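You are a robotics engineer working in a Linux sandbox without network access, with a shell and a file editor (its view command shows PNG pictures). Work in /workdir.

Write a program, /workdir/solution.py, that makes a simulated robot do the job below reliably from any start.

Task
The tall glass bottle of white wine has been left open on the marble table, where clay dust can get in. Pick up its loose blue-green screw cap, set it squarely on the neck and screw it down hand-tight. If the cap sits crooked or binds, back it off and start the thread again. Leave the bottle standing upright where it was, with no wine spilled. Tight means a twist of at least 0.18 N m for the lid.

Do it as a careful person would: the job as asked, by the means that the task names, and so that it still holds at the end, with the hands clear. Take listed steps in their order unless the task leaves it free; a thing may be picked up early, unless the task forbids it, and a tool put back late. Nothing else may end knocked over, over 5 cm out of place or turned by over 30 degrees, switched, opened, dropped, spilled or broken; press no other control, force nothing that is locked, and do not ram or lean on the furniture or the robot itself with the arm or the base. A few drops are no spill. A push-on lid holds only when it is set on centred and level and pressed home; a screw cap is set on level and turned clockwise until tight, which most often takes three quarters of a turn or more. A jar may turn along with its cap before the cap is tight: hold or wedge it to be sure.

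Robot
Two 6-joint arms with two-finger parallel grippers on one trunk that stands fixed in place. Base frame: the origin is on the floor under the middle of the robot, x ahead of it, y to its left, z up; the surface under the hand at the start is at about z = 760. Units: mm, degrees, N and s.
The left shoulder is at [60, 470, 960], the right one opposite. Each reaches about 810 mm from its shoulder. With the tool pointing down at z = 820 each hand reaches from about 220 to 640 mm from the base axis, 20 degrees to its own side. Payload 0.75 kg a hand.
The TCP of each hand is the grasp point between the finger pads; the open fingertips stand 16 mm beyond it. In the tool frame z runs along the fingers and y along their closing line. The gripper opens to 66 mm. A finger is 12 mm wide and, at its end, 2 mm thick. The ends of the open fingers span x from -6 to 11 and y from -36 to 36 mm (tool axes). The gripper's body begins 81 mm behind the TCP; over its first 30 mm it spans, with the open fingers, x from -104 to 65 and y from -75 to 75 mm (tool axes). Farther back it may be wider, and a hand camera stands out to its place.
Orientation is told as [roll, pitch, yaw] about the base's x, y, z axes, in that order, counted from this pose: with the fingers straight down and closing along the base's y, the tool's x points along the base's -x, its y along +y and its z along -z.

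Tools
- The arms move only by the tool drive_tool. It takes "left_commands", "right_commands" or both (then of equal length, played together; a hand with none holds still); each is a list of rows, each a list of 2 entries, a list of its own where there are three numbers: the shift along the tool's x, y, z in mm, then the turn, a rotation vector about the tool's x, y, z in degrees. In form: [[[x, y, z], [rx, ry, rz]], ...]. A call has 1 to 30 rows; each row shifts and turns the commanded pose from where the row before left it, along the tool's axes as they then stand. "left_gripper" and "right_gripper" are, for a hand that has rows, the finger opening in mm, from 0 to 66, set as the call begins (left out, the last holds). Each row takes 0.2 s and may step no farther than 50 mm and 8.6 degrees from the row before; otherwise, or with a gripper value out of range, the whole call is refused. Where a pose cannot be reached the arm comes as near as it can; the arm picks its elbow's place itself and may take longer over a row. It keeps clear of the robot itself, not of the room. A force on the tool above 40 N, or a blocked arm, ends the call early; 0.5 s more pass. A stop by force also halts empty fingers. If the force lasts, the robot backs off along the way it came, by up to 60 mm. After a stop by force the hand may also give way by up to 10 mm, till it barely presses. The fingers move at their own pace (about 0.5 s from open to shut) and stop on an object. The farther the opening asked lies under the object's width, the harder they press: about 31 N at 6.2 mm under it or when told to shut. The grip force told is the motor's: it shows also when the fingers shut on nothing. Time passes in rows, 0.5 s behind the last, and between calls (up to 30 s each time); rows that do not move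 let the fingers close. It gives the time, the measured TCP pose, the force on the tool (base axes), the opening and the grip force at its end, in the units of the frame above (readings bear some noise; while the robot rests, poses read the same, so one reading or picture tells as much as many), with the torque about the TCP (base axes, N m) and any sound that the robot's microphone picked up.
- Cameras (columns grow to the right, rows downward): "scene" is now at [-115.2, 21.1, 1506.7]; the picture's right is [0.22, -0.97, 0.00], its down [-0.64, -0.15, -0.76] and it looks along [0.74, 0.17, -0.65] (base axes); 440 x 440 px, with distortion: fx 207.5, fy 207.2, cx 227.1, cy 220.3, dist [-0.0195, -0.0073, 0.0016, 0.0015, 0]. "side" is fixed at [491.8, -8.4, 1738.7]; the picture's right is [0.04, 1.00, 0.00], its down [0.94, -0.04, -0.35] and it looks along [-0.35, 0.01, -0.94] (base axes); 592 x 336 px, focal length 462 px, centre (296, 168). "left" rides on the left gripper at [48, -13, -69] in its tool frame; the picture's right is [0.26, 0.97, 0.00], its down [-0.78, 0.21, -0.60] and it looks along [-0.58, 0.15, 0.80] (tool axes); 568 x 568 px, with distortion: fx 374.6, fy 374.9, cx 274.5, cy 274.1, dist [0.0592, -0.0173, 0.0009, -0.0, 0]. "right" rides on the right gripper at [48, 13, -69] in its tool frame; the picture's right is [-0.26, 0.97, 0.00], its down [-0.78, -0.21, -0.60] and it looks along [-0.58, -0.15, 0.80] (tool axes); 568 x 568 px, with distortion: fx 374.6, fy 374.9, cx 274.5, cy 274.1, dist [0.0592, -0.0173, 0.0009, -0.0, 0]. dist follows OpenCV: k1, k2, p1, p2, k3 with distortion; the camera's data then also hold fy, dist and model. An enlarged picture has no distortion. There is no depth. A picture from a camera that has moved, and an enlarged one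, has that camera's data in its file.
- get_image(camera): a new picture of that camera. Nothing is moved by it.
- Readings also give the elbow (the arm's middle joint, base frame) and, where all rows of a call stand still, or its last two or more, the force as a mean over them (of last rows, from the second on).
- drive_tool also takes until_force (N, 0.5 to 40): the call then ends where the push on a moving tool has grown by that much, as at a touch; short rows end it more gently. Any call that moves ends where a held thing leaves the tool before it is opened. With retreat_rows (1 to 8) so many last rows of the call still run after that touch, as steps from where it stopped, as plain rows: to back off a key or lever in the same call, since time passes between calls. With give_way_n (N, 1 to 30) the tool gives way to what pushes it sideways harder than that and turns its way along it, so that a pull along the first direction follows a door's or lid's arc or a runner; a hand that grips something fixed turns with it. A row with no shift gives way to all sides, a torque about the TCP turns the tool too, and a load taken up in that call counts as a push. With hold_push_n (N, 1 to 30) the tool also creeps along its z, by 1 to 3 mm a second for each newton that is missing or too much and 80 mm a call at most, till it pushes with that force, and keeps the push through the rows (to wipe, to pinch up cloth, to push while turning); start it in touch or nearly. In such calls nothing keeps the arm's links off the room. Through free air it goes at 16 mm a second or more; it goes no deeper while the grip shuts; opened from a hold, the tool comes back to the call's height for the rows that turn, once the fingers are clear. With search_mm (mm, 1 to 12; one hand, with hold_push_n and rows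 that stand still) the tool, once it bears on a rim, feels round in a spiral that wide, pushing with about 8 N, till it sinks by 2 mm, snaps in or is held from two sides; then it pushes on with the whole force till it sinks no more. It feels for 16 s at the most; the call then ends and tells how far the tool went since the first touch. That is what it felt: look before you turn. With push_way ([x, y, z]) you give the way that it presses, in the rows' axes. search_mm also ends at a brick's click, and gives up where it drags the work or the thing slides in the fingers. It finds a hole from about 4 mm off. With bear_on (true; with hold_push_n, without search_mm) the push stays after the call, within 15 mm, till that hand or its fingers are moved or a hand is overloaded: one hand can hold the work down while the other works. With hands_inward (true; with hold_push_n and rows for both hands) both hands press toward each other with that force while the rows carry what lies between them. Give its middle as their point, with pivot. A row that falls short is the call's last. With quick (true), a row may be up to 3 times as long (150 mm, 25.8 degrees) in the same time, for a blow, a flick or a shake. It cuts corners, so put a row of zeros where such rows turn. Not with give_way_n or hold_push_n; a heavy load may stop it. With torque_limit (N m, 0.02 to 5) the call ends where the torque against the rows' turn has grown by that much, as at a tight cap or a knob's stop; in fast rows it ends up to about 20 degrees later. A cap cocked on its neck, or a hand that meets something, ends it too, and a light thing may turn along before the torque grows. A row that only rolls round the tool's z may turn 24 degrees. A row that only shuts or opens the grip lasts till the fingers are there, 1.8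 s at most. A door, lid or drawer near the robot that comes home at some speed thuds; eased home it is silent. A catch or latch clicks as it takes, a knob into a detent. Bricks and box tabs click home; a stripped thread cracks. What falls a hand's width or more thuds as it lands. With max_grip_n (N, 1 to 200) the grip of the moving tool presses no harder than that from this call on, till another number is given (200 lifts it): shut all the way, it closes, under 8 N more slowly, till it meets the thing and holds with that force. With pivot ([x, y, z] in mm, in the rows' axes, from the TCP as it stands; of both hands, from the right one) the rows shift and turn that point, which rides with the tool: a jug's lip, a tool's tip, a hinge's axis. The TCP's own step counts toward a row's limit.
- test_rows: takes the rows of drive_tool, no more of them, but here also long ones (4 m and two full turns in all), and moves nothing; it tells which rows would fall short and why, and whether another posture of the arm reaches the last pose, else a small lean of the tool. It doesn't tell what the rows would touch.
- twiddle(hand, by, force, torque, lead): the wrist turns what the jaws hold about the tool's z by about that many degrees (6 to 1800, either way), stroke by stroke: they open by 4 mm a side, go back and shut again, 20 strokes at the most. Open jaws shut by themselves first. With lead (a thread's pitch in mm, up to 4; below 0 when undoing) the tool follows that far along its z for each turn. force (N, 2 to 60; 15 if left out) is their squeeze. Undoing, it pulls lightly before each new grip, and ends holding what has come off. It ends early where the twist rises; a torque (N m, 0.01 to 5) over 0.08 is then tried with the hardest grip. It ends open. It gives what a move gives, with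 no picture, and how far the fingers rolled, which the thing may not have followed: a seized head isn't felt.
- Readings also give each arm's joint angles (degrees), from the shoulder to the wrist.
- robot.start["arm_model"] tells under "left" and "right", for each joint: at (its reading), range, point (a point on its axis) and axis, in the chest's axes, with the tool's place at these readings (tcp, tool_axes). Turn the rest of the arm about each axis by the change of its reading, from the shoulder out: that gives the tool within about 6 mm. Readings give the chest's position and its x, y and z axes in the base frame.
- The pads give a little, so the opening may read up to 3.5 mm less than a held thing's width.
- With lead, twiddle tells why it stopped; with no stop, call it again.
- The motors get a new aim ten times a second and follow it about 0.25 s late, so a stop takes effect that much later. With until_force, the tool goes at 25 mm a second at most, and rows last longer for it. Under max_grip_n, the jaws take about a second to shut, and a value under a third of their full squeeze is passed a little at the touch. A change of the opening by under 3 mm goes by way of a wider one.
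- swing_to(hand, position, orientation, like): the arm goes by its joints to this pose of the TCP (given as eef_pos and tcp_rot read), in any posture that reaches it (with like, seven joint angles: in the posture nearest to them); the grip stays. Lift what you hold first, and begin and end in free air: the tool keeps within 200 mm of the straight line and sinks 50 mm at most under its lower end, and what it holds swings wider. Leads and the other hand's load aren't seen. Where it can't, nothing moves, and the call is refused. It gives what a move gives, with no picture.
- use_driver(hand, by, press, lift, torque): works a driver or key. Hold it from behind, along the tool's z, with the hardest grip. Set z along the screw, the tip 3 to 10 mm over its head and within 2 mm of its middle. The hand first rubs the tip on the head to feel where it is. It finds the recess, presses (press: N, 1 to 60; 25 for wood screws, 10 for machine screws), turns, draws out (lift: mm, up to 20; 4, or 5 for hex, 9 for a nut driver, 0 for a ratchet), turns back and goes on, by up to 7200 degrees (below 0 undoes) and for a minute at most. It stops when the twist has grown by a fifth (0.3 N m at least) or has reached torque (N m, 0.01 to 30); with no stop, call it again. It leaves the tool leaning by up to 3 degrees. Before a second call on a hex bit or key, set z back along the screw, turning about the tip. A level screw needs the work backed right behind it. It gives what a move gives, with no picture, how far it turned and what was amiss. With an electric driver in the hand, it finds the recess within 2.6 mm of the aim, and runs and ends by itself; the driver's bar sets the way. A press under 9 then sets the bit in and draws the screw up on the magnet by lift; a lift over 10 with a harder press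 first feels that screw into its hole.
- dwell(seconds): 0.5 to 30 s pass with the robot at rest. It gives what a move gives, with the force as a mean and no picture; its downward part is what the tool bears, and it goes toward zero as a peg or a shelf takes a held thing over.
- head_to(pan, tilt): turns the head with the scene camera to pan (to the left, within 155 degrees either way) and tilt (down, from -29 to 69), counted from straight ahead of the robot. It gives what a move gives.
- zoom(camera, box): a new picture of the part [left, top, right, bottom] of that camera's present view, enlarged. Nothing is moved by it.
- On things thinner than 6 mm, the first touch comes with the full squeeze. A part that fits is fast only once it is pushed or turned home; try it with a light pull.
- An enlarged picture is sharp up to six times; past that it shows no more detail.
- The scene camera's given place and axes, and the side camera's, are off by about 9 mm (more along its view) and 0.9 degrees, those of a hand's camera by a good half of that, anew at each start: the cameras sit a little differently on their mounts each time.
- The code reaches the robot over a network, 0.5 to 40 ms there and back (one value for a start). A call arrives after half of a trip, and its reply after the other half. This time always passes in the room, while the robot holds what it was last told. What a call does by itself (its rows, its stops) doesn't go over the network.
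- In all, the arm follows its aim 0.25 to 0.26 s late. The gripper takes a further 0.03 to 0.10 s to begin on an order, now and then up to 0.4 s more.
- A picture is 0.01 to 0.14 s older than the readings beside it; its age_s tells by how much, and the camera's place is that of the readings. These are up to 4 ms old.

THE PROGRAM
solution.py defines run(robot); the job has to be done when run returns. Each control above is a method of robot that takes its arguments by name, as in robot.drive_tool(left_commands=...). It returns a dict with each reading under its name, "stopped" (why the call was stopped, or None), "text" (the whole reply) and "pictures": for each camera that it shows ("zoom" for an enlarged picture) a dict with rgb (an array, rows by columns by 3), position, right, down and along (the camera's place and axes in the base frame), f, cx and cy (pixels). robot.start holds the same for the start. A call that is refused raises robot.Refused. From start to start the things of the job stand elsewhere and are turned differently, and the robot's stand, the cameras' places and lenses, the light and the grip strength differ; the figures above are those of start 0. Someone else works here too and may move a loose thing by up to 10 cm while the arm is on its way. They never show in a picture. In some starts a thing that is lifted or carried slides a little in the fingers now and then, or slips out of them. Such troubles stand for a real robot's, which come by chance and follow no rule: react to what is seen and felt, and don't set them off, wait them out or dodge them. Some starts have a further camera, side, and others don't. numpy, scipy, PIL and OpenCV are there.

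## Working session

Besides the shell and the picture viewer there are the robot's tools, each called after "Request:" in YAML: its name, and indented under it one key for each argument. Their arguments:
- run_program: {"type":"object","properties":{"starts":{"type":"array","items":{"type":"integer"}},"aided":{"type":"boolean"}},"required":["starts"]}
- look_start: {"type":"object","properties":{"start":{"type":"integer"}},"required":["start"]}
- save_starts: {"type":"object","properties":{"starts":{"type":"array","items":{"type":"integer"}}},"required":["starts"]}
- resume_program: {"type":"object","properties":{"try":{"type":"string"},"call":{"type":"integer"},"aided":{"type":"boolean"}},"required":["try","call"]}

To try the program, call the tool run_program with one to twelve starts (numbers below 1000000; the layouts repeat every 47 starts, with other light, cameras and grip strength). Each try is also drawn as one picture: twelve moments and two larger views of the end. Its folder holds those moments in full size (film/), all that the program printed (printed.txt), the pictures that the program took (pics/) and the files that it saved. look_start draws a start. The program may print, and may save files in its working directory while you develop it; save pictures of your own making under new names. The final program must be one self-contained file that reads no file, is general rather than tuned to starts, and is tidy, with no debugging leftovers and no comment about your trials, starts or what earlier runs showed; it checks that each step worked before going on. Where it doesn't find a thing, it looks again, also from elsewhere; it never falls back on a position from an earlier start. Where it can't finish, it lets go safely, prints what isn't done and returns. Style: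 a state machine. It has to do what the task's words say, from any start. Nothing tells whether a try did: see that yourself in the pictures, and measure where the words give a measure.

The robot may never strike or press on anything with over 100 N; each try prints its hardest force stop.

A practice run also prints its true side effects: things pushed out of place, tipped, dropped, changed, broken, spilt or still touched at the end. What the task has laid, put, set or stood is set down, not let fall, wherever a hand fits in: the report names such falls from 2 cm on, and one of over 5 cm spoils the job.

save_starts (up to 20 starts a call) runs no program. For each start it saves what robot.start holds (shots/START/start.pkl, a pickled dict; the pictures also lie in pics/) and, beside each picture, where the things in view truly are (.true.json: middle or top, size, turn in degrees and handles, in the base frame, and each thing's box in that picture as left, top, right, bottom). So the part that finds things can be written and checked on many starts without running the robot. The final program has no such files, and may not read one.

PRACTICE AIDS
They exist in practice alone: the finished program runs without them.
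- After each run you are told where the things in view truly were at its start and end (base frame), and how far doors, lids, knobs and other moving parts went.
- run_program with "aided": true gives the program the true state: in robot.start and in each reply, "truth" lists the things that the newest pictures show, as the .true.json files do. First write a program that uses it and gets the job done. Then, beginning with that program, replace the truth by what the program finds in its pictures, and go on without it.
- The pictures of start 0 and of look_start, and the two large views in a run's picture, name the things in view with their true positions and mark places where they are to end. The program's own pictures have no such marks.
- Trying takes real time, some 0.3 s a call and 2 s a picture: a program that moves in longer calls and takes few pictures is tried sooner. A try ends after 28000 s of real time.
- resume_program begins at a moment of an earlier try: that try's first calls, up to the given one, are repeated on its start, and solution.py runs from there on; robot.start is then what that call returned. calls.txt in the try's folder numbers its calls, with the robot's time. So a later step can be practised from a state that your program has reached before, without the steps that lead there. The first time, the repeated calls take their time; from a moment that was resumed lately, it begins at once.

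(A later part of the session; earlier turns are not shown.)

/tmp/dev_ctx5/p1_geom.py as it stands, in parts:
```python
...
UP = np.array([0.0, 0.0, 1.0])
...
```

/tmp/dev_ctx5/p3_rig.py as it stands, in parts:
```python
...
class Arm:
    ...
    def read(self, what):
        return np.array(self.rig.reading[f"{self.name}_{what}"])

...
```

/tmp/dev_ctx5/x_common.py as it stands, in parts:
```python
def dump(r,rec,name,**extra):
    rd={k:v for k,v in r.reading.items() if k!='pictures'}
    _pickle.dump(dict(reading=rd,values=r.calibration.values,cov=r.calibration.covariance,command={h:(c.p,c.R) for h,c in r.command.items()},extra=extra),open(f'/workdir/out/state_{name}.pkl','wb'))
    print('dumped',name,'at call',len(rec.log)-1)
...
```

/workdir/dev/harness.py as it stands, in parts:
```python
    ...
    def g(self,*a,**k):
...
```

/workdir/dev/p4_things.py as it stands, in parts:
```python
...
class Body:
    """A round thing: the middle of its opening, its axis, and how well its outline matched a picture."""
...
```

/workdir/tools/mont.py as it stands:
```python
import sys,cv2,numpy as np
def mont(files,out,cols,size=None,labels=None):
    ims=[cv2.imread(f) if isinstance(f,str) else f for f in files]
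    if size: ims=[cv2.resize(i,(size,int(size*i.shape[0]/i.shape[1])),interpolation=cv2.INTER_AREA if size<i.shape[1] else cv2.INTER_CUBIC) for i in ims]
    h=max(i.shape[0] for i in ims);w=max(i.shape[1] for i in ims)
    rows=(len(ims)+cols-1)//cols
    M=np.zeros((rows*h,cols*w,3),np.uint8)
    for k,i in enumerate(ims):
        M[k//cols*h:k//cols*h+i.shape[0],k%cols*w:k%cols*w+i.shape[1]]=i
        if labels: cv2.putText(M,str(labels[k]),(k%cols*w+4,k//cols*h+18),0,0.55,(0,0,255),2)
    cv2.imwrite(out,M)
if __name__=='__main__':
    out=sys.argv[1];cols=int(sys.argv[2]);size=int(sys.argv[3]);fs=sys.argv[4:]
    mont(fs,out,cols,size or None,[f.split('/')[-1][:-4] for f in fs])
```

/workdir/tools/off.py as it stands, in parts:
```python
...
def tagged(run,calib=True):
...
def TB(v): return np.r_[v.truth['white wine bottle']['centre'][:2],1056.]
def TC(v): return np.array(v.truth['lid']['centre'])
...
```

```bash
cd /workdir && cat dev/p2_calib.py dev/p6_plan.py; cat dev/rec.py dev/harness.py; cat tools/off.py tools/ed.py tools/fits.py
```

```text
# ---------------------------------------------------------------- self-calibration

FINGER_OUTLINE = np.r_[np.linspace((-14.6, 3.0, -24.0), (-2.3, 0.1, 15.0), 14),
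                       np.linspace((-0.8, 0.1, 16.1), (6.6, 0.5, 17.0), 7),
                       np.linspace((8.3, 1.3, 15.1), (13.3, 9.15, -6.9), 14)]


class Calibration:
    """The joints' zero errors and the cameras' mounting errors, found from the room's features in many views."""

    HAND_MOUNT = np.array([3.5, 3.5, 7.5, 0.4, 0.4, 0.4])
    PRIOR = np.r_[np.tile(np.r_[1.2, 1.2, 1.2, 2.5, 2.5, 2.5, HAND_MOUNT], 2), 1.6 * HAND_MOUNT]
    PLAY = np.array([0.6, 0.6, 0.6, 0.06, 0.06, 0.06])
    JOINT = {"left": slice(0, 6), "right": slice(12, 18)}
    MOUNT = {"left": slice(6, 12), "right": slice(18, 24), "scene": slice(24, 30)}

    def __init__(self, chains):
        self.chains = chains
        self.values, self.expected, self.sigma = np.zeros(len(self.PRIOR)), np.zeros(len(self.PRIOR)), self.PRIOR.copy()

    def offsets(self, hand):
        return self.values[self.JOINT[hand]]

    def true(self, hand, q, told):
        """Where something on the hand truly is, given where the motors say it is."""
        chain = self.chains[hand]
        return chain.pose(q + self.offsets(hand)) * chain.pose(q).inverse() * told

    def camera_pose(self, view):
        mount = self.values[self.MOUNT[view.camera]]
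        pose = view.told * Pose(mount[:3], rot(mount[3:]))
        return pose if view.joints is None else self.true(view.camera, view.joints, pose)

    def fit_fingers(self, views, tool, opening):
        """Find a hand camera's mounting from the fingers' outline, which alone stays dark in all its views."""
        view, brightest = copy.copy(views[-1]), np.max([view.rgb for view in views], axis=(0, 3))
        dark = cv2.morphologyEx((brightest < 105).astype(np.uint8), cv2.MORPH_OPEN, np.ones((3, 3)))
        distance = cv2.distanceTransform(1 - dark, cv2.DIST_L2, 0) - cv2.distanceTransform(dark, cv2.DIST_L2, 0)
        distance = cv2.GaussianBlur(distance - 0.5 * np.sign(distance), (0, 0), 1.0)
        outline = FINGER_OUTLINE + [0, opening / 2, 0]
        outline = tool.outer(np.r_[outline, outline * [1, -1, 1]])

        def misses(mount):
            view.pose = view.told * Pose(mount[:3], rot(mount[3:]))
            pixels = view.project(outline)
            return np.r_[ndimage.map_coordinates(distance, pixels.T[::-1], order=1, mode="nearest"),
                         0.5 * mount / self.HAND_MOUNT]

        grid = (np.r_[place, 0, 0, 0] for place in itertools.product(range(-12, 13, 3), range(-12, 13, 3), range(-21, 22, 7)))
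        start = min(grid, key=lambda mount: np.abs(misses(mount)).sum())
        found = least_squares(misses, start, loss="soft_l1", x_scale=self.HAND_MOUNT)
        if np.percentile(np.abs(found.fun), 80) < 1.2:
            own = self.MOUNT[view.camera]
            self.values[own], self.expected[own], self.sigma[own] = found.x, found.x, np.repeat([0.3, 0.15], 3)

    def _sensitivity(self, view):
        gain = np.zeros((6, len(self.values)))
        gain[:, self.MOUNT[view.camera]] = np.kron(np.eye(2), view.pose.R)
        if view.joints is not None:
            q = view.joints + self.offsets(view.camera)
            gain[:, self.JOINT[view.camera]] = self.chains[view.camera].jacobian(q, view.pose.p)
        return gain

    @staticmethod
    def _features(view):
        if not hasattr(view, "features"):
            mask = cv2.dilate(view.robot_mask(9), np.ones((21, 21))) == 0
            sift = cv2.SIFT_create(900, contrastThreshold=0.015, enable_precise_upscale=True)
            keys, descriptors = sift.detectAndCompute(cv2.cvtColor(view.rgb, cv2.COLOR_RGB2GRAY), mask.astype(np.uint8))
            small = [i for i, key in enumerate(keys) if key.size < 14]
            view.features = None
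            if len(small) >= 15:
                descriptors = descriptors[small]
                view.features = (view.normalised([keys[i].pt for i in small]),
                                 np.sqrt(descriptors / descriptors.sum(1, keepdims=True)))
        return view.features

    def _tracks(self, views):
        """Features that are seen in three views or more: view number, track number and direction of each sighting."""
        features = [self._features(view) for view in views]
        first = np.cumsum([0] + [len(f[0]) if f else 0 for f in features])
        links = [np.zeros((0, 2), int)]
        for i, j in itertools.combinations(range(len(views)), 2):
            if not (features[i] and features[j]) or views[i].pose.R[:, 2] @ views[j].pose.R[:, 2] < 0.5:
                continue
            (xi, di), (xj, dj) = features[i], features[j]
            distance = 2 - 2 * di @ dj.T
            two = np.partition(distance, 1, axis=1)
            a = np.flatnonzero(two[:, 0] < 0.58 * two[:, 1])
            b = distance[a].argmin(1)
            if len(a) < 14:
                continue
            _, agree = cv2.findEssentialMat(xi[a], xj[b], np.eye(3), cv2.USAC_ACCURATE, 0.999, 1.2 / views[i].f)
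            if agree is not None and agree.sum() >= 12:
                links.append(np.c_[a + first[i], b + first[j]][agree[:, 0] > 0])
        links = np.concatenate(links)
        graph = sparse.coo_matrix((np.ones(len(links)), links.T), shape=(first[-1],) * 2)
        track = sparse.csgraph.connected_components(graph, directed=False)[1]
        seen_in = np.repeat(np.arange(len(views)), np.diff(first))
        sightings = np.bincount(track)
        distinct = np.bincount(np.unique(track * len(views) + seen_in) // len(views))
        keep = ((sightings >= 3) & (sightings == distinct))[track]
        directions = np.concatenate([np.zeros((0, 2))] + [f[0] for f in features if f])
        return seen_in[keep], np.unique(track[keep], return_inverse=True)[1], directions[keep]

    def fit(self, views):
        """Bundle adjustment. Returns how many sightings of each view agree with the result."""
        seen_in, track, seen = self._tracks(views)
        if len(track) < 60:
            return np.zeros(len(views), int)
        n, count, shared = len(track), track.max() + 1, len(self.values)
        focal = np.array([min(view.f, 500) for view in views])[seen_in, None]
        sigma = np.r_[self.sigma, np.concatenate([self.PLAY * (0.1 if v.joints is None else 1) for v in views])]
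        play = np.zeros((len(views), 6))

        def blocks(jacobian, owner):
            return sparse.bsr_matrix((jacobian, owner, np.arange(n + 1)),
                                     shape=(2 * n, jacobian.shape[2] * (owner.max() + 1))).tocsr()

        for step, tolerance in enumerate(np.repeat([40, 20, 10, 5, 2, 1], [4, 3, 3, 3, 4, 6])):
            for view, own in zip(views, play):
                view.pose = self.camera_pose(view).plus(own)
            R = np.array([view.pose.R for view in views])[seen_in]
            P = np.array([view.pose.p for view in views])[seen_in]
            if step in (0, 4, 7, 10):
                ray = unit(np.einsum("nij,nj->ni", R, np.c_[seen, np.ones(n)]))
                across = np.eye(3) * 1.0001 - ray[:, :, None] * ray[:, None, :]
                lhs, rhs = np.zeros((count, 3, 3)), np.zeros((count, 3))
                np.add.at(lhs, track, across)
                np.add.at(rhs, track, np.einsum("nij,nj->ni", across, P + 800 * ray))
                points = np.linalg.solve(lhs, rhs[..., None])[..., 0]
            offset = points[track] - P
            local = np.einsum("nji,nj->ni", R, offset)
            depth = np.maximum(local[:, 2:], 30)
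            residual = (local[:, :2] / depth - seen) * focal
            error = np.linalg.norm(residual, axis=1) + 1e3 * (local[:, 2] < 30)
            weight = ((1 + (error / tolerance) ** 2) ** -0.5 / max(tolerance / 2, 0.6))[:, None]
            lens = np.concatenate([np.tile(np.eye(2), (n, 1, 1)), -(local[:, :2] / depth)[..., None]], 2)
            by_point = (lens * (focal * weight / depth)[..., None]) @ R.transpose(0, 2, 1)
            by_view = np.concatenate([-by_point, np.radians(by_point @ skew(offset))], 2)
            A, B, r = blocks(by_view, seen_in), blocks(by_point, track), (residual * weight).ravel()
            inner = np.zeros((count, 3, 3))
            np.add.at(inner, track, by_point.transpose(0, 2, 1) @ by_point)
            inner += np.eye(3) * (1e-6 + 1e-4 * (tolerance > 2) * np.trace(inner, axis1=1, axis2=2)[:, None, None])
            inner = sparse.bsr_matrix((np.linalg.inv(inner), np.arange(count), np.arange(count + 1))).tocsr()
            mixed = A.T @ B
            gain = np.c_[np.concatenate([self._sensitivity(view) for view in views]), np.eye(play.size)][:A.shape[1]]
            normal = gain.T @ (A.T @ A - mixed @ inner @ mixed.T).toarray() @ gain + np.diag(sigma ** -2)
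            slope = gain.T @ (A.T @ r - mixed @ (inner @ (B.T @ r))) + np.r_[self.values - self.expected, play.ravel()] / sigma ** 2
            change = -np.linalg.solve(normal, slope)
            points -= (inner @ (B.T @ r + mixed.T @ (gain @ change))).reshape(-1, 3)
            self.values += change[:shared]
            play += change[shared:].reshape(-1, 6)
        return np.bincount(seen_in[error < 1.5], minlength=len(views))


# ---------------------------------------------------------------- planning

HAND_BOXES = [((-27, 27), (-76, 76), (-112, -80)), ((-106, -27), (-25, 25), (-135, -81)),
              ((27, 66), (-28, 28), (-105, -60)), ((-40, 40), (-35, 35), (-230, -112))]
HAND_BODY = np.array([point for box in HAND_BOXES for point in
                      itertools.product(*(np.linspace(low, high, (high - low) // 18 + 2) for low, high in box))])
HELD_CAP = np.array(list(itertools.product((-10, 8, 26), (-16, 0, 16), (-6, 13, 32))))
FOREARM_RADIUS = 45.0
FULLY_OPEN, LOOSE = 66.0, 50.0
HOLD_DEPTH, MOST_TIP = 53.0, 13
HOLD_RUN_UP, PICK_RUN_UP, HOVER = 75.0, 80.0, 40.0


def finger_points(opening):
    return np.array([(x, side * (opening / 2 + thick * (3 + 25 * s)), 16 - 86 * s) for s in np.linspace(0, 1, 8)
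                     for x in np.linspace(-6 - 30 * s, 11 + 25 * s, 3) for thick in (0, 1) for side in (1, -1)])


def hand_points(opening):
    return np.r_[HAND_BODY, finger_points(opening)]


def arm_points(chain, q, hand):
    """Points on a hand, given in its tool frame, and round its forearm."""
    tool, axes, joints = chain.frames(q)
    ring = np.array([rot(turn * unit(joints[4] - joints[2])) @ axes[2] for turn in range(0, 360, 45)])
    return np.r_[tool.outer(hand), (np.linspace(joints[2], joints[4], 16)[:, None] + FOREARM_RADIUS * ring).reshape(-1, 3)]


def bottle_clearance(points, mouth):
    above = points[:, 2] - mouth[2]
    beside = np.hypot(*(points[:, :2] - mouth[:2]).T) - bottle_radius(BOTTLE_HEIGHT + above)
    return np.where(above > 0, np.hypot(np.maximum(beside, 0), above), beside).min()


def backed_off(pose, distance):
    return pose.shifted(-distance * pose.R[:, 2])


def pick_pose(cap, axes):
    """The tool's pose for a cap on the table: near the fingertips, which stay clear of the table."""
    return Pose(cap + 9.5 * UP - 6.5 * axes[:, 2], axes)


def carrying_pose(held, rim, towards, lean):
    """The tool's pose that has the held cap upright with the middle of its opening at `rim`."""
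    axes = leaning(towards, lean)
    axes = rot(turn_onto(axes @ held.axis, UP)) @ axes
    return Pose(rim - axes @ held.p, axes)


def turning_pose(cap, towards, lean):
    """The tool's pose for a cap on the neck: deep in the fingers and clear of the glass."""
    return Pose(cap + 3.0 * UP, leaning(towards, lean))


def tipping(mouth, towards, angle):
    """The motion that tips the bottle over the edge of its foot, to meet a hand that points to a compass way."""
    edge = mouth - BOTTLE_HEIGHT * UP - FOOT_RADIUS * heading(towards)
    return Pose(np.zeros(3), np.eye(3)).turned(angle * heading(towards - 90), edge)


def holding_pose(mouth, towards, lean, tip):
    return Pose(tipping(mouth, towards, tip).outer(mouth - HOLD_DEPTH * UP), leaning(towards, lean))


def best_aim(misses, way):
    """Where to aim the cap, after it has landed on the rim at these offsets. The cameras err most along the fingers."""
    errors = np.random.default_rng(0).normal(0, (1.2, 0.7, 0), (600, 3)) @ rot(way * UP).T

    def goes_in(offset):
        return 1 / (1 + np.exp((np.linalg.norm(offset + errors, axis=1) - 1.6) / 0.4))

    belief = np.prod([np.ones(len(errors))] + [1 - 0.9 * goes_in(miss) for miss in misses], axis=0)
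    return max(-errors, key=lambda aim: goes_in(aim) @ belief)


@dataclass
class Plan:
    """The capper works with its fingers at `lean`. It sets the cap on from the compass way `seating` and turns it from
    the first way of `stroke` to the second. The helper watches, and takes the neck if it can: `hold` is its way, its
    lean and how far the bottle must tip toward it."""
    capper: str
    helper: str
    lean: float
    seating: float
    stroke: tuple
    hold: tuple
    merit: float

    @property
    def grasp(self):
        return self.capper, self.lean

    @property
    def holds_upright(self):
        return bool(self.hold) and self.hold[2] == 0


class Planner:
    """Chooses the hands, their ways of approach and paths that keep clear of the bottle and of each other."""

    def __init__(self, chains):
        self.chains, self.failed = chains, []

    def posture(self, hand, pose, spare=20.0):
        """Joint angles with the least wrist roll for a pose that is neither far out nor cramped, else None."""
        chain = self.chains[hand]
        wrist = pose.p - chain.hand * pose.R[:, 2] - chain.shoulder
        if chain.spare_reach(pose) < spare or np.hypot(*wrist[:2]) < 125:
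            return None
        options = [q for q in chain.solutions(pose) if -95 < q[4] < 116]
        return min(options, key=lambda q: abs(q[3]) + abs(q[5]), default=None)

    def straight_way(self, hand, point):
        return azimuth(point - self.chains[hand].shoulder)

    def holds(self, hand, mouth):
        """Ways to take the neck from the side, each with its drawback. The bottle is tipped only if need be."""
        straight, found = self.straight_way(hand, mouth), []
        for tip in range(0, MOST_TIP + 1):
            for lean, turn in itertools.product((90, 78), (0, 15, -15, 30, -30)):
                hold = straight + turn, lean + 0.7 * tip, tip
                pose = holding_pose(mouth, *hold)
                if all(self.posture(hand, backed_off(pose, d), 15) is not None for d in (0, HOLD_RUN_UP)):
                    if bottle_clearance(pose.outer(HAND_BODY), mouth) > 12:
                        found.append((hold, 0.2 * abs(turn) + 0.5 * (90 - lean) + 30 * bool(tip)))
            if found:
                break
        return found

    def watching_pose(self, plan, mouth):
        """Where the helper's camera has a near side view of the neck."""
        if plan.hold:
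            return backed_off(holding_pose(mouth, *plan.hold), HOLD_RUN_UP)
< truncated lines 294-312 >
...und=25)[0]
            if gaps.min() > 8 and gaps[:len(HAND_BODY)].min() > 20 and self.posture(hand, pose, 8) is not None:
                yield way

    def seating_ways(self, hand, mouth, lean, ways, watching):
        """The merit of each way to set the cap on. Two cameras fix it best when they look askew to each other."""
        hovering = {way: turning_pose(mouth + (HOVER + CAP_HEIGHT) * UP, way, lean) for way in ways}
        return {way: min(self.chains[hand].spare_reach(pose), 38) - abs(abs(wrap(way - watching - 180)) - 45) / 2
                for way, pose in hovering.items() if self.posture(hand, pose, 6) is not None}

    def plans(self, mouth):
        """Ways to do the job at the bottle, the best first. Those like the ones that have failed count for less."""
        found = []
        for (capper, helper), (lean, reserve) in itertools.product((HANDS, HANDS[::-1]), ((45, 30), (53, 30), (53, 10))):
            ways = self.turning_ways(capper, mouth, lean, reserve)
            for hold, drawback in [*self.holds(helper, mouth), (None, 100)]:
                free = list(self.beside(hold, capper, mouth, lean, ways)) if hold else ways
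                seatings = self.seating_ways(capper, mouth, lean, free, hold[0] if hold else self.straight_way(helper, mouth))
                drawback += lean - 15 - reserve + sum(3 + 4 * np.allclose(old.hold or 0, hold or 0, atol=6)
                                                      for old in self.failed[1:] if old.capper == capper)
                for (i, low), (j, high) in itertools.combinations(enumerate(free), 2):
                    within = [way for way in seatings if low <= way <= high]
                    if within and 5 <= j - i <= 10 and high - low < 5 * (j - i) + 1:
                        skewed = abs((low + high) / 2 - self.straight_way(capper, mouth))
                        spare = min(self.chains[capper].spare_reach(turning_pose(mouth, way, lean)) for way in (low, high))
                        merit = high - low - drawback - 0.2 * skewed + 0.2 * min(spare, 70)
                        found.append(Plan(capper, helper, lean, max(within, key=seatings.get), (high, low), hold, merit))
        return sorted(found, key=lambda plan: -plan.merit)

    def pick(self, hand, lean, cap, mouth):
        """The best pose to take the cap from the table, and its merit."""
        best, distance = (None, -np.inf), np.linalg.norm(cap - self.chains[hand].shoulder)
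        for turn in range(-70, 71, 10):
            pose = pick_pose(cap, leaning(self.straight_way(hand, cap) + turn, lean))
            stations = [pose, backed_off(pose, PICK_RUN_UP / 2), backed_off(pose, PICK_RUN_UP)]
            postures = [self.posture(hand, station) for station in stations]
            if any(q is None for q in postures):
                continue
            swept = np.concatenate([station.outer(hand_points(FULLY_OPEN)) for station in stations])
            room, beyond = bottle_clearance(swept, mouth), max(swept[:, 0].max() - max(cap[0], mouth[0]) - 45, 0)
            straight_wrist = max(14 - min(abs(q[4]) for q in postures), 0) * (2.0 if turn else 0.3)
            merit = min(room, 20) + 0.3 * min(room, 40) - 0.15 * abs(turn) - straight_wrist - 0.04 * distance - 0.5 * beyond
            if room > 8 and merit > best[1]:
                best = pose, merit
        return best

    def choose(self, cap, mouth, begun=None):
        """The plan and the pick that go best together. The hand of a plan `begun` has the cap and needs no pick."""
        options = {}
        for plan in self.plans(mouth):
            if plan.grasp not in options:
                pose, merit = (None, 30) if begun and plan.grasp == begun.grasp else self.pick(*plan.grasp, cap, mouth)
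                options[plan.grasp] = plan.merit + merit, plan, pose
        merit, plan, pose = max(options.values(), key=lambda option: option[0], default=(-np.inf, None, None))
        if merit == -np.inf:
            raise Trouble("no hand can take the cap and bring it to the neck")
        return plan, pose

    def route(self, hand, start, goal, shape, mouth, other):
        """Postures that lead from `start` to `goal` clear of the bottle, the table and the other arm's points."""
        chain, other = self.chains[hand], KDTree(other)

        def room(q):
            points = arm_points(chain, q, shape)
            return min(bottle_clearance(points, mouth), points[:, 2].min() - TABLE,
                       other.query(points, distance_upper_bound=40)[0].min())

        def safety(route):
            """The least share of the wanted room: 30 mm, and less near an end that is itself cramped."""
            path = np.concatenate([np.linspace(a, b, int(np.abs(b - a).max() / 3) + 3) for a, b in zip([start] + route, route)])
            rooms, places = np.array([room(q) for q in path]), np.array([chain.pose(q).p for q in path])
            wanted = [0.8 * rooms[end] + 0.2 * np.linalg.norm(places - places[end], axis=1) for end in (0, -1)]
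            return (rooms / np.clip(np.minimum(*wanted), 1, 30))[1:].min()

        def detours(q):
            pose = chain.pose(q)
            inward = unit((chain.shoulder - pose.p) * [1, 1, 0])
            level = unit(pose.R[:, 2] * [1, 1, 0] + 1e-3 * inward)
            shifts = [70 * UP, -60 * level, 70 * inward, 100 * UP - 60 * level, 130 * UP + 110 * inward,
                      max(mouth[2] + 70 - pose.p[2], 40) * UP]
            return [[]] + [[via] for via in (chain.nearest(pose.shifted(shift), q) for shift in shifts) if via is not None]

        def arches():
            for way in np.random.default_rng(0).normal(0, 1, (300, 7)):
                between = start + (goal - start) * np.clip(0.5 + 0.25 * way[6], 0.1, 0.9)
                via = np.clip(between + 12 * way[:6], chain.limits[:, 0] + 5, chain.limits[:, 1] - 5)
                if chain.pose(via).p[2] > chain.pose(between).p[2] + 20:
                    yield [via, goal]

        if room(goal) < 10:
            raise Trouble(f"no room for the {hand} hand")
        best, most = None, 0.5
        for route in itertools.chain(sorted((a + b + [goal] for a in detours(start) for b in detours(goal)), key=len), arches()):
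            share = safety(route)
            if share > most:
                best, most = route, share
            if share >= 1:
                break
        if best is None:
            raise Trouble(f"no clear path for the {hand} hand")
        return best


import pickle as _pickle, time as _time
np.set_printoptions(precision=2, suppress=True, linewidth=170)
class Rec:
    def __init__(s,robot):
        s._r=robot;s.start=robot.start;s.Refused=robot.Refused;s.log=[('start',{},robot.start)]
    def __getattr__(s,name):
        def call(**k):
            try: d=getattr(s._r,name)(**k)
            except s.Refused as e:
                s.log.append((name,k,{'refused':str(e)}));raise
            s.log.append((name,k,d));return d
        return call
    def save(s):
        for n,k,d in s.log:
            for c in (d.get('pictures') or {}).values():
                if not isinstance(c['rgb'],bytes): c['rgb']=cv2.imencode('.png',c['rgb'])[1].tobytes()
        _pickle.dump(s.log,open('log.pkl','wb'))
    def truth(s,name):
        for n,k,d in s.log[::-1]:
            for t in d.get('truth') or []:
                if t['name']==name: return t
    def tr(s):
        f=lambda t: t and (t.get('centre'),'yaw',t.get('yaw'),'tilt',t.get('tilt'),{k:v for k,v in t.items() if k not in('name','centre','yaw','tilt','size','foot_top_z')} or '')
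        return f"B{f(s.truth('white wine bottle'))} C{f(s.truth('lid'))}".replace("'",'').replace('.0,',',').replace(', ',' ')


# ---- development harness
_out=None;_rec=None
def _say(*a): print(f"[{len(_rec.log)-1}]",*a,file=_out);_out.flush()
_locate=locate
def locate(shape,view,guess,reach,tilt=1.0,height=None):
    b=_locate(shape,view,guess,reach,tilt,height);n=[k for k in('CAP','CAP_ON_TABLE','CAP_ON_NECK','NECK','BOTTLE') if globals()[k] is shape][0]
    _say(f'     {view.camera[0]} {n} {b.match:.2f}',b.p.round(1),'d',(b.p-guess.p).round(1),f'tilt {b.tilt:.1f}')
    _rec.log[-1][1].setdefault('fits',[]).append((n,b.p,b.axis,b.match,guess.p,guess.axis,reach,tilt,height));return b
def _wrap(name,state):
    f=getattr(Job,name)
    def g(self,*a,**k):
        if state: _say(name.upper(),f"t={self.rig.reading['t']:.0f}",_rec.tr());_rec.log[-1][1]['before']=name
        try: r=f(self,*a,**k)
        except Exception as e: _say('  !!',name,repr(e));raise
        if name=='seat': _say('   aim',self.aim.round(1),'misses',np.round(self.misses,1).tolist())
        if name=='survey': _say(self.rig.calibration.values.round(1).tolist());_pickle.dump(self.rig.calibration.values,open('cal.pkl','wb'))
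        if name=="adopt": p=self.plan;_say("   PLAN",p.capper,p.lean,np.round(p.stroke),p.hold and np.round(p.hold),round(p.merit),'seat',round(p.seating))
        elif name=='turn_to': self._tw=getattr(self,'_tw',[])+[r];self._w=self.capper.opening(),self.capper.read('gripper_force')
        elif name=='tip_bottle': _say('   tip',a,self.capper.opening(),_rec.tr())
        elif name=='stroke':
            n=round(r[0]/(a[0][0]-a[0][1]));_say('   stroke',round(r[0]),r[1],(np.array(self._tw[-n:])-a[1][:n]).round(2),*self._w,'drift',a[2].round(1),_rec.tr())
        elif not state: _say('  ',name,*[np.round(x,2) for x in r],_rec.tr())
        return r
    g.__name__=name;setattr(Job,name,g)
for _n in 'survey find approach pick watch carry align seat come_to_cap hold run_down screw inspect back_off lift_off set_down recover finish give_up'.split(): _wrap(_n,True)
for _n in 'adopt turn_to tip_bottle stroke measure_carried measure_on_neck'.split(): _wrap(_n,False)
def run(robot):
    global _out,_rec
    _rec=Rec(robot);_out=open('diag.txt','w')
    try: Job(_rec).run()
    finally: _say('END',_rec.tr());_rec.save();_out.close()
import pickle,sys,glob,time
import numpy as np
np.set_printoptions(precision=2,suppress=True,linewidth=190)
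for f in sorted(glob.glob('/workdir/dev/p[0-9]*.py')): exec(compile(open(f).read(),f,'exec'))
def loadlog(run):
    L=pickle.load(open(f'/workdir/runs/{run}/log.pkl','rb'))
    for n,k,d in L:
        for c in (d.get('pictures') or {}).values():
            if isinstance(c['rgb'],bytes): c['rgb']=cv2.imdecode(np.frombuffer(c['rgb'],np.uint8),1)
    return L
def chains_of(st):
    chest=Pose(np.array(st['chest position']),np.array(st['chest axes']).T)
    return {h:Chain(st['arm_model'][h],chest) for h in HANDS}
def views_of(L):
    last={};out=[]
    for k,(n,a,d) in enumerate(L):
        last.update(d)
        for cn,c in (d.get('pictures') or {}).items():
            cam=a['camera'] if cn=='zoom' else cn
            v=View(cam,c,np.array(last[cam+'_joint angles'])[JOINTS] if cam in HANDS else None);v.k=k;v.zoom=cn=='zoom';v.last=dict(last);out.append(v)
    return out
def told(d,h): return Pose(np.array(d[h+'_eef_pos']),Rotation.from_euler('xyz',d[h+'_tcp_rot'],degrees=True).as_matrix()@FINGERS_DOWN)
sys.path.insert(0,'/workdir/tools')
from mont import mont
def calibrated(run,nsurvey=24):
    L=loadlog(run);ch=chains_of(L[0][2]);V=[v for v in views_of(L) if v.camera!='side' and v.k>0]
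    c=Calibration(ch);S=[v for v in V if v.k<=nsurvey+2 and (v.camera in HANDS or v.zoom)];c.fit(S)
    for v in V:
        if v not in S: v.pose=c.camera_pose(v)
    return L,V,c,S
def rectify(v,B,z0,z1,half,s):
    d=unit((B-v.pose.p)*[1,1,0]);side=np.cross(d,UP)
    zz,xx=np.meshgrid(np.arange(z1,z0,-1/s),np.arange(-half,half,1/s),indexing='ij')
    u=v.project(B*[1,1,0]+zz[...,None]*UP+xx[...,None]*side).astype(np.float32)
    return cv2.remap(v.rgb,u[...,0],u[...,1],cv2.INTER_CUBIC)[...,::-1].copy()
def tagged(run,calib=True):
    L=loadlog(run);ch=chains_of(L[0][2]);V=[v for v in views_of(L) if v.camera!='side' and v.k>0]
    for v in V:
        v.tag=L[v.k][1].get('tag');v.truth={}
        for n,a,d in L[:v.k+1]:
            for t in d.get('truth') or []: v.truth[t['name']]=t
    c=Calibration(ch);f=f'/workdir/runs/{run}/cal.pkl'
    import os
    if calib:
        if os.path.exists(f): c.values=pickle.load(open(f,'rb'))
        else:
            for h in HANDS:
                S=[v for v in V if v.tag=='survey' and v.camera==h];c.fit_fingers(S,told(S[-1].last,h),S[-1].last[h+'_gripper_width'])
            c.fit([v for v in V if v.tag in('survey','tile')]);pickle.dump(c.values,open(f,'wb'))
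    for v in V:
        v.pose=c.camera_pose(v)
        if v.camera in HANDS: v.tool=c.true(v.camera,v.joints,told(v.last,v.camera));v.opening=v.last[v.camera+'_gripper_width']
    return L,V,c
def sheet(imgs,cols,size,out='/workdir/out/a.png',labels=None):
    w,h=size if isinstance(size,tuple) else (size,size)
    imgs=[cv2.resize(i,(w,h),interpolation=cv2.INTER_AREA if i.shape[0]>h else cv2.INTER_CUBIC) for i in imgs]
    if labels:
        for i,l in zip(imgs,labels): cv2.putText(i,str(l),(3,13),0,.45,(255,255,255),3);cv2.putText(i,str(l),(3,13),0,.45,(255,0,0),1)
    imgs+= [np.zeros_like(imgs[0])]*(-len(imgs)%cols)
    cv2.imwrite(out,np.vstack([np.hstack(imgs[i:i+cols]) for i in range(0,len(imgs),cols)])[...,::-1])
def overlay(shape,body,view,k=2,crop=True):
    px=edges_of(shape,body,view)[1];im=cv2.resize((255*(view.rgb/255.)**.75).astype(np.uint8),None,fx=k,fy=k,interpolation=cv2.INTER_CUBIC)
    r=max(10,int(np.ptp(px,axis=0).max()*k/22))
    for p in px: cv2.circle(im,tuple(((p+.5)*k*16-8).astype(int).tolist()),r,(255,0,0),-1,cv2.LINE_AA,4)
    if crop:
        c=(px.min(0)+px.max(0))/2*k;h=int(min(np.ptp(px,axis=0).max()*k*.65,600))+4;im=cv2.getRectSubPix(im,(2*h,2*h),tuple(np.clip(c,0,view.size[0]*k-1)))
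    return im
def TB(v): return np.r_[v.truth['white wine bottle']['centre'][:2],1056.]
def TC(v): return np.array(v.truth['lid']['centre'])
R23=['023_start%d'%s for s in range(103,110)]
class Ed:
    def __init__(s,name): s.p=f'/workdir/dev/{name}.py';s.s=open(s.p).read()
    def rep(s,a,b):
        assert s.s.count(a)==1,(s.s.count(a),a);s.s=s.s.replace(a,b);s.save()
    def cut(s,a,b,new):
        assert s.s.count(a)==1,(s.s.count(a),a);i=s.s.index(a);j=s.s.index(b,i+1) if b else len(s.s);s.s=s.s[:i]+new+s.s[j:];s.save()
    def save(s): open(s.p,'w').write(s.s)
import sys
exec(open('/workdir/tools/off.py').read())
run=sys.argv[1];ks=[int(a) for a in sys.argv[2:]]
L,V,c=tagged(run);ims=[];labs=[]
for v in V:
    if v.k in ks:
        im=(255*(v.rgb/255.)**.8).astype(np.uint8).copy();k=2
        im=cv2.resize(im,None,fx=k,fy=k,interpolation=cv2.INTER_CUBIC);lab=f'{v.k}{v.camera[0]}'
        for f in L[v.k][1].get('fits',[]):
            px=edges_of(globals()[f[0]],Body(f[1],f[2]),v)[1];lab+=f' {f[0]} {f[3]:.2f}'
            for p in px: cv2.circle(im,tuple(((p+.5)*k*16-8).astype(int).tolist()),40,(255,0,0) if 'CAP' in f[0] else (255,0,255),-1,cv2.LINE_AA,4)
        ims.append(im);labs.append(lab)
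n=len(ims);cols=min(n,3 if n<7 else 4);sheet(ims,cols,min(1400//cols,600),labels=labs)
```

```bash
cd /workdir && grep -n -v "^\[[0-9]*\]      s " runs/029_start140/diag.txt | sed -n 1,90p | cut -c1-220; sed -n '/def watching_pose/,/def seating_ways/p' dev/p6_plan.py; cat tools/bias.py tools/res.py
```

```text
1:[0] SURVEY t=0 B([344 63 908.0] yaw 155 tilt 0 ) C([370 -20 772.0] yaw -180 tilt 0 )
2:[25] [-0.9, 0.0, 0.2, -0.1, 1.1, -2.9, 0.9, -1.4, -0.1, -0.3, -0.1, 0.1, 0.0, -0.4, 0.7, 3.0, -3.1, -1.5, 5.8, -2.2, -5.0, 0.6, 0.5, -0.1, 4.7, -2.7, 4.6, 0.3, 0.6, -0.1]
3:[25] FIND t=16 B([344 63 908.0] yaw 155 tilt 0 ) C([370 -20 772.0] yaw -180 tilt 0 )
6:[28] APPROACH t=16 B([344 63 908.0] yaw 155 tilt 0 ) C([370 -20 772.0] yaw -180 tilt 0 )
7:[28]    PLAN right 45 [87. 37.] [-54.  90.   0.] 63 seat 77
12:[36] PICK t=26 B([344 63 908.0] yaw 155 tilt 0 ) C([370 -20 772.0] yaw -180 tilt 0 )
13:[37]      r CAP_ON_TABLE 0.68 [374.9 -17.  760.4] d [-2.1 -5.9  5.6] tilt 0.7
14:[40]      r CAP_ON_TABLE 0.66 [368.4 -13.2 760.4] d [-6.5  3.8 -0. ] tilt 0.6
15:[47] CARRY t=36 B([344 63 908.0] yaw 155 tilt 0 ) C([342 -65 846.0] yaw 180 tilt 1 )
16:[48]      r CAP 0.50 [338.1 -57.1 832.5] d [0.9 1.3 0. ] tilt 3.0
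17:[48]    PLAN right 45 [87. 37.] [-54.  90.   0.] 63 seat 77
22:[56] WATCH t=43 B([344 63 908.0] yaw 155 tilt 0 ) C([347 63 1106.0] yaw -159 tilt 0 )
26:[63]      l NECK 0.49 [ 354.    60.5 1061.6] d [  6.6 -10.7   8.5] tilt 1.6
27:[63] ALIGN t=48 B([344 63 908.0] yaw 155 tilt 0 ) C([346 65 1107.0] yaw -159 tilt 0 )
28:[64]      r CAP 0.58 [ 346.1   69.9 1095.7] d [-0.3 -1.   0.6] tilt 2.1
29:[65]      l CAP 0.70 [ 347.    71.9 1092.1] d [-2.4  7.4 -7.9] tilt 2.2
30:[65]      l NECK 0.52 [ 354.3   60.5 1062. ] d [ 0.3 -0.   0.4] tilt 2.0
31:[65]    measure_carried [-7.27 11.37 30.09] [ 0.01 -0.01  1.  ] B([344 63 908.0] yaw 155 tilt 0 ) C([346 65 1107.0] yaw -159 tilt 0 )
32:[75]      r CAP 0.60 [ 353.9   58.5 1086. ] d [ 0.2 -0.1 -0.4] tilt 2.2
33:[76]      l CAP 0.59 [ 354.5   60.7 1082.7] d [-0.3  0.2  0.4] tilt 2.7
34:[76]      l NECK 0.52 [ 354.6   60.2 1062.6] d [ 0.4 -0.3  0.7] tilt 2.3
35:[76]      r NECK 0.18 [ 349.9   57.6 1065.7] d [-4.2 -0.5 -0.3] tilt 0.2
36:[76]    measure_carried [-0.11  0.48 20.1 ] [-0.01 -0.    1.  ] B([344 63 908.0] yaw 155 tilt 0 ) C([354 53 1098.0] yaw -159 tilt 1 )
37:[80]      r CAP 0.57 [ 354.    58.5 1074. ] d [-0.2  0.1  0.2] tilt 1.8
38:[81]      l CAP 0.53 [ 355.8   59.3 1072.2] d [ 1.3 -1.3  1.5] tilt 4.4
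39:[81]      l NECK 0.52 [ 354.2   60.7 1062.7] d [-0.5  0.4  0. ] tilt 2.9
40:[81]      r NECK 0.18 [ 350.5   58.3 1064.3] d [-1.8 -1.5 -0.1] tilt 0.3
41:[81]    measure_carried [ 1.69 -1.33  9.54] [-0.01 -0.    1.  ] B([344 63 908.0] yaw 155 tilt 0 ) C([354 53 1086.0] yaw -159 tilt 1 )
42:[90]      r CAP 0.59 [ 351.1   60.2 1070.7] d [-0.2  0.1 -0.2] tilt 1.5
43:[91]      l CAP 0.51 [ 351.3   62.6 1067.3] d [-1.7  1.5 -1.6] tilt 4.1
44:[91]      l NECK 0.53 [ 354.8   59.9 1063.3] d [ 0.6 -0.8  0.6] tilt 2.9
45:[91]      r NECK 0.09 [ 355.4   60.5 1067.1] d [0.8 3.  0.4] tilt 0.1
46:[91]    measure_carried [-3.45  2.74  3.97] [ 0.01 -0.    1.  ] B([344 63 908.0] yaw 155 tilt 0 ) C([351 55 1082.0] yaw -159 tilt 0 )
47:[94]      r CAP 0.59 [ 354.9   57.3 1075.5] d [ 0.5 -0.3 -0.3] tilt 1.8
48:[95]      l CAP 0.56 [ 355.8   58.8 1073.1] d [ 0.7 -0.9  1.1] tilt 0.8
49:[95]      l NECK 0.53 [ 354.8   59.8 1063.4] d [ 0.  -0.   0.1] tilt 3.2
50:[95]      r NECK 0.12 [ 352.4   59.4 1065.8] d [-1.5  1.   0.1] tilt 0.1
51:[95]    measure_carried [ 1.04 -1.05  9.7 ] [-0.01  0.01  1.  ] B([344 63 908.0] yaw 155 tilt 0 ) C([355 52 1087.0] yaw -159 tilt 1 )
52:[98]      r CAP 0.57 [ 353.8   58.4 1073.6] d [ 0.  -0.2  0.8] tilt 1.9
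53:[99]      l CAP 0.49 [ 354.6   60.3 1070.9] d [-0.   0.4 -0.4] tilt 1.4
54:[99]      l NECK 0.52 [ 354.9   59.7 1063.4] d [ 0.1 -0.1 -0. ] tilt 3.0
55:[99]      r NECK 0.16 [ 349.4   56.4 1065.6] d [-4.7 -1.4 -0.5] tilt 0.3
56:[99]    measure_carried [-0.23  0.54  7.48] [ 0.01 -0.01  1.  ] B([344 63 908.0] yaw 155 tilt 0 ) C([354 53 1085.0] yaw -159 tilt 0 )
57:[99] SEAT t=68 B([344 63 908.0] yaw 155 tilt 0 ) C([354 53 1085.0] yaw -159 tilt 0 )
58:[110]      l CAP_ON_NECK 0.54 [ 356.7   61.8 1053.7] d [1.8 2.  0.6] tilt 0.2
59:[110]    measure_on_neck 9.2 0.23 B([345 64 908.0] yaw 155 tilt 0 ) C([355 54 1068.0] yaw -160 tilt 1 )
60:[110]    aim [ 0.1  0.  -0. ] misses [[-0.2, -0.5, 0.0]]
61:[110] LIFT_OFF t=76 B([345 64 908.0] yaw 155 tilt 0 ) C([355 54 1068.0] yaw -160 tilt 1 )
62:[111] ALIGN t=78 B([344 63 908.0] yaw 155 tilt 0 ) C([358 55 1089.0] yaw -160 tilt 1 )
63:[112]      r CAP 0.60 [ 358.5   60.5 1077.1] d [ 0.1  0.4 -0.4] tilt 3.0
64:[113]      l CAP 0.56 [ 359.1   62.7 1074. ] d [-0.2  0.3 -0.4] tilt 3.2
65:[113]      l NECK 0.53 [ 355.3   59.9 1063.4] d [ 0.4  0.2 -0. ] tilt 3.1
66:[113]      r NECK 0.15 [ 352.    57.5 1066.3] d [-2.7 -0.2 -0.2] tilt 0.1
67:[113]    measure_carried [ 3.79  2.82 10.62] [-0.   -0.02  1.  ] B([344 63 908.0] yaw 155 tilt 0 ) C([358 55 1089.0] yaw -160 tilt 1 )
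68:[118]      r CAP 0.57 [ 355.3   57.7 1074.5] d [-0.  -0.3  0.2] tilt 1.4
69:[119]      l CAP 0.50 [ 356.6   59.6 1071.7] d [ 0.7 -0.4  0.3] tilt 1.2
70:[119]      l NECK 0.53 [ 354.9   60.3 1063.2] d [-0.4  0.4 -0.1] tilt 3.2
71:[119]      r NECK 0.15 [ 351.    56.7 1065.9] d [-2.5 -1.7 -0.2] tilt 0.1
72:[119]    measure_carried [ 1.75 -0.71  8.45] [-0.  0.  1.] B([344 63 908.0] yaw 155 tilt 0 ) C([355 52 1086.0] yaw -159 tilt 1 )
73:[122]      r CAP 0.58 [ 353.4   60.  1075.2] d [-0.1  0.2 -0. ] tilt 1.7
74:[123]      l CAP 0.56 [ 354.2   61.9 1072. ] d [-0.6  0.1 -0.3] tilt 1.4
75:[123]      l NECK 0.53 [ 355.5   59.7 1063.6] d [ 0.6 -0.6  0.4] tilt 3.0
76:[123]      r NECK 0.13 [ 354.1   55.7 1066.5] d [-0.5 -2.  -0.3] tilt 0.2
77:[123]    measure_carried [-1.24  2.23  8.39] [ 0. -0.  1.] B([344 63 908.0] yaw 155 tilt 0 ) C([353 54 1087.0] yaw -159 tilt 0 )
78:[129]      r CAP 0.58 [ 355.2   59.  1074.3] d [-0.1  0.2 -0.1] tilt 1.7
79:[130]      l CAP 0.52 [ 357.1   59.6 1072.2] d [ 1.1 -1.3  1.1] tilt 5.2
80:[130]      l NECK 0.52 [ 354.2   60.8 1062.9] d [-1.3  1.2 -0.8] tilt 3.3
81:[130]      r NECK 0.15 [ 349.1   60.7 1064.8] d [-3.1  0.5 -0.2] tilt 0.2
82:[130]    measure_carried [ 2.95 -1.21  9.37] [-0.01  0.    1.  ] B([344 63 908.0] yaw 155 tilt 0 ) C([355 53 1086.0] yaw -159 tilt 1 )
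83:[134]      r CAP 0.57 [ 353.    61.2 1071.7] d [ 0.3 -0.4  0. ] tilt 2.1
84:[135]      l CAP 0.51 [ 355.2   61.1 1070.5] d [ 0.3 -0.6  0.9] tilt 7.3
85:[135]      l NECK 0.54 [ 354.3   60.2 1063.4] d [ 0.1 -0.6  0.5] tilt 3.4
86:[135]      r NECK 0.17 [ 348.    59.1 1064.3] d [-4.2 -1.2 -0.3] tilt 0.2
87:[135]    measure_carried [0.91 0.93 7.15] [-0.01 -0.01  1.  ] B([344 63 908.0] yaw 155 tilt 0 ) C([353 56 1084.0] yaw -159 tilt 0 )
88:[135] SEAT t=90 B([344 63 908.0] yaw 155 tilt 0 ) C([353 56 1084.0] yaw -159 tilt 0 )
89:[144]      l CAP_ON_NECK 0.54 [ 352.9   63.2 1053.6] d [-1.4  3.   0.5] tilt 3.3
90:[144]    measure_on_neck 7.0 3.3 B([344 63 908.0] yaw 155 tilt 0 ) C([353 56 1068.0] yaw -159 tilt 1 )
91:[144]    aim [ 0.3  0.9 -0. ] misses [[-0.2, -0.5, 0.0], [0.2, -0.5, 0.0]]
92:[144] LIFT_OFF t=97 B([344 63 908.0] yaw 155 tilt 0 ) C([353 56 1068.0] yaw -159 tilt 1 )
93:[145] ALIGN t=98 B([344 63 908.0] yaw 155 tilt 0 ) C([352 55 1089.0] yaw -159 tilt 0 )
94:[146]      r CAP 0.59 [ 352.2   60.1 1077. ] d [-0.4 -0.2  0.3] tilt 1.4
95:[147]      l CAP 0.53 [ 352.9   62.2 1074. ] d [-1.5  2.1 -1.8] tilt 2.6
96:[147]      l NECK 0.53 [ 354.8   59.8 1063.7] d [ 0.5 -0.4  0.3] tilt 3.1
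97:[147]      r NECK 0.13 [ 351.8   59.4 1066.6] d [-2.4  1.7 -0. ] tilt 0.1
98:[147]    measure_carried [-1.93  2.42 10.38] [0.02 0.   1.  ] B([344 63 908.0] yaw 155 tilt 0 ) C([352 55 1089.0] yaw -159 tilt 1 )
99:[151]      r CAP 0.56 [ 354.2   59.6 1073.4] d [-0.1  0.7 -0.4] tilt 1.5
100:[152]      l CAP 0.52 [ 356.4   59.9 1072.1] d [ 1.5 -1.8  1.7] tilt 6.0
101:[152]      l NECK 0.53 [ 354.8   59.7 1063.7] d [ 0.  -0.   0.1] tilt 3.1
102:[152]      r NECK 0.17 [ 349.9   58.1 1064.8] d [-2.8 -1.4 -0.2] tilt 0.3
103:[152]    measure_carried [1.57 0.19 8.39] [-0.01 -0.    1.  ] B([344 63 908.0] yaw 155 tilt 0 ) C([354 54 1085.0] yaw -159 tilt 1 )
    def watching_pose(self, plan, mouth):
        """Where the helper's camera has a near side view of the neck."""
        if plan.hold:
            return backed_off(holding_pose(mouth, *plan.hold), HOLD_RUN_UP)
        for distance, turn, lean in itertools.product(range(130, 560, 20), (0, 20, -20, 40, -40), (85, 70)):
            pose = backed_off(holding_pose(mouth, self.straight_way(plan.helper, mouth) + turn, lean), distance)
            if self.posture(plan.helper, pose) is not None:
                return pose
        raise Trouble("no place to watch the neck from")

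    def turning_ways(self, hand, mouth, lean, reserve):
        """Compass ways from which the hand can work on the neck, with some reach in reserve."""
        ways = self.straight_way(hand, mouth) + np.arange(-100, 101, 5)
        postures = [self.posture(hand, turning_pose(mouth - 8 * UP, way, lean), reserve) for way in ways]
        return [way for way, q in zip(ways, postures) if q is not None and abs(q[4]) > 15]

    def beside(self, hold, hand, mouth, lean, ways):
        """Those of the ways that stay in reach and clear of the other hand while that holds the neck."""
        tipped = tipping(mouth, hold[0], hold[2])
        holding = KDTree(holding_pose(mouth, *hold).outer(hand_points(26)))
        for way in ways:
            pose = tipped * turning_pose(mouth - 8 * UP, way, lean)
            gaps = holding.query(pose.outer(hand_points(LOOSE)), distance_upper_bound=25)[0]
            if gaps.min() > 8 and gaps[:len(HAND_BODY)].min() > 20 and self.posture(hand, pose, 8) is not None:
                yield way

    def seating_ways(self, hand, mouth, lean, ways, watching):
import sys,glob,re,numpy as np
np.set_printoptions(precision=2,suppress=True,linewidth=170)
num=r'(-?\d+\.?\d*)'
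allr=[]
for d in sorted(sum((glob.glob(f'/workdir/runs/{r}_start*') for r in sys.argv[1:]),[])):
    try: T=open(d+'/diag.txt').read().splitlines()
    except: continue
    rows=[];out='';way=None
    for l in T:
        m=re.search(r'PLAN (\w+) (\d+) \[ *(-?\d+)\. +(-?\d+)\. *\] (?:\[ *(-?\d+)|None)',l)
        if m: side=1 if m[1]=='left' else -1;way=float(m[4] if side>0 else m[3]);hw=float(m[5] or 77)
        if 'measure_carried' in l and '!!' not in l and way is not None:
            o=np.array(re.search(r'\[([^\]]*)\] \[',l[6:])[1].split(),float)
            B,C=[np.array(x.split(),float) for x in re.findall(r'[BC]\(\[([^\]]*)\]',l)]
            if o[2]<22:
                e=o[:2]-(C-B)[:2];u=np.radians(way);rows.append([e@[np.cos(u),np.sin(u)],side*e@[-np.sin(u),np.cos(u)],o[2]-(C[2]-12-1056)])
        if 'SEAT' in l: out+='s'
        if 'LIFT_OFF' in l: out+='X'
    if rows: rows=np.array(rows);allr.append(rows.mean(0));print(d[-12:],side,way,hw,len(rows),rows.mean(0),rows.std(0),out)
allr=np.array(allr);print(allr.mean(0),allr.std(0))
import sys,glob,re,os
for d in sorted(glob.glob(f'/workdir/runs/{sys.argv[1]}_start*'),key=lambda d:int(d.split('start')[1])):
    if not os.path.exists(d+'/diag.txt'): continue
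    t=open(d+'/diag.txt').read();states=re.findall(r'^\[\d+\] ([A-Z_]{3,})',t,re.M)
    strokes=re.findall(r'stroke (\d+) (\w)',t)
    print(d.split('/')[-1],' '.join(s[:5].lower() for s in states[4:-1]),'| meas',t.count('measure_carried'),'|',' '.join(a+('!' if b=='T' else '') for a,b in strokes))
```

```bash
cd /workdir && cat > tools/pairs.py <<'EOF'
import sys,os
exec(open('/workdir/tools/off.py').read())
def pairs(run):
    L,V,c=tagged(run);byk={v.k:v for v in V};out=[]
    for k,(n,a,d) in enumerate(L):
        f=a.get('fits',[]);g=L[k-1][1].get('fits',[]) if k else []
        if len(f)>=2 and f[0][0]=='CAP' and f[1][0]=='NECK' and g and g[0][0]=='CAP' and k in byk and k-1 in byk and byk[k].camera!=byk[k-1].camera:
            own,side=byk[k-1],byk[k]
            if not side.truth: continue
            true=TC(side)-12*UP-TB(side)
            for v in (own,side): v.last=None
            out.append(dict(run=run,k=k,own=own,side=side,cap=Body(*g[0][1:4]),seen=Body(*f[0][1:4]),neck=Body(*f[1][1:4]),guess=Body(f[1][4]),true=true,third=f[2] if len(f)>2 else None))
    return out
if __name__=='__main__':
    P=[]
    for d in sorted(sum((glob.glob(f'/workdir/runs/{r}_start*') for r in sys.argv[1:]),[])):
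        if not os.path.exists(d+'/log.pkl'): continue
        p=pairs(os.path.basename(d));P+=p[:7];print(d,len(p),flush=True)
    pickle.dump(P,open('/tmp/pairs.pkl','wb'))
EOF
time python3 tools/pairs.py 026 027 028 029; ls -la /tmp/pairs.pkl; df -h /workdir /tmp
```

```text
/workdir/runs/026_start117 3
/workdir/runs/026_start118 10
/workdir/runs/026_start119 3
/workdir/runs/026_start121 36
/workdir/runs/026_start122 5
/workdir/runs/026_start123 6
/workdir/runs/026_start124 3
/workdir/runs/026_start125 5
/workdir/runs/026_start126 3
/workdir/runs/026_start127 4
/workdir/runs/026_start128 3
/workdir/runs/026_start146 18
/workdir/runs/027_start146 8
/workdir/runs/027_start99 3
/workdir/runs/028_start129 4
/workdir/runs/028_start130 3
/workdir/runs/028_start131 10
/workdir/runs/028_start146 9
/workdir/runs/028_start193 6
/workdir/runs/028_start99 6
/workdir/runs/029_start131 3
/workdir/runs/029_start132 4
/workdir/runs/029_start133 7
/workdir/runs/029_start134 3
/workdir/runs/029_start135 5
/workdir/runs/029_start136 3
/workdir/runs/029_start137 5
/workdir/runs/029_start138 3
/workdir/runs/029_start139 5
/workdir/runs/029_start140 21
/workdir/runs/029_start141 3
/workdir/runs/029_start99 11
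-rw-r--r-- 1 agent agent 299328263 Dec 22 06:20 /tmp/pairs.pkl
Filesystem      Size  Used Avail Use% Mounted on
/dev/vda        252G  5.8G   76G   8% /
/dev/vda        252G  5.8G   76G   8% /
real	0m13.854s
user	0m13.029s
sys	0m0.949s
```

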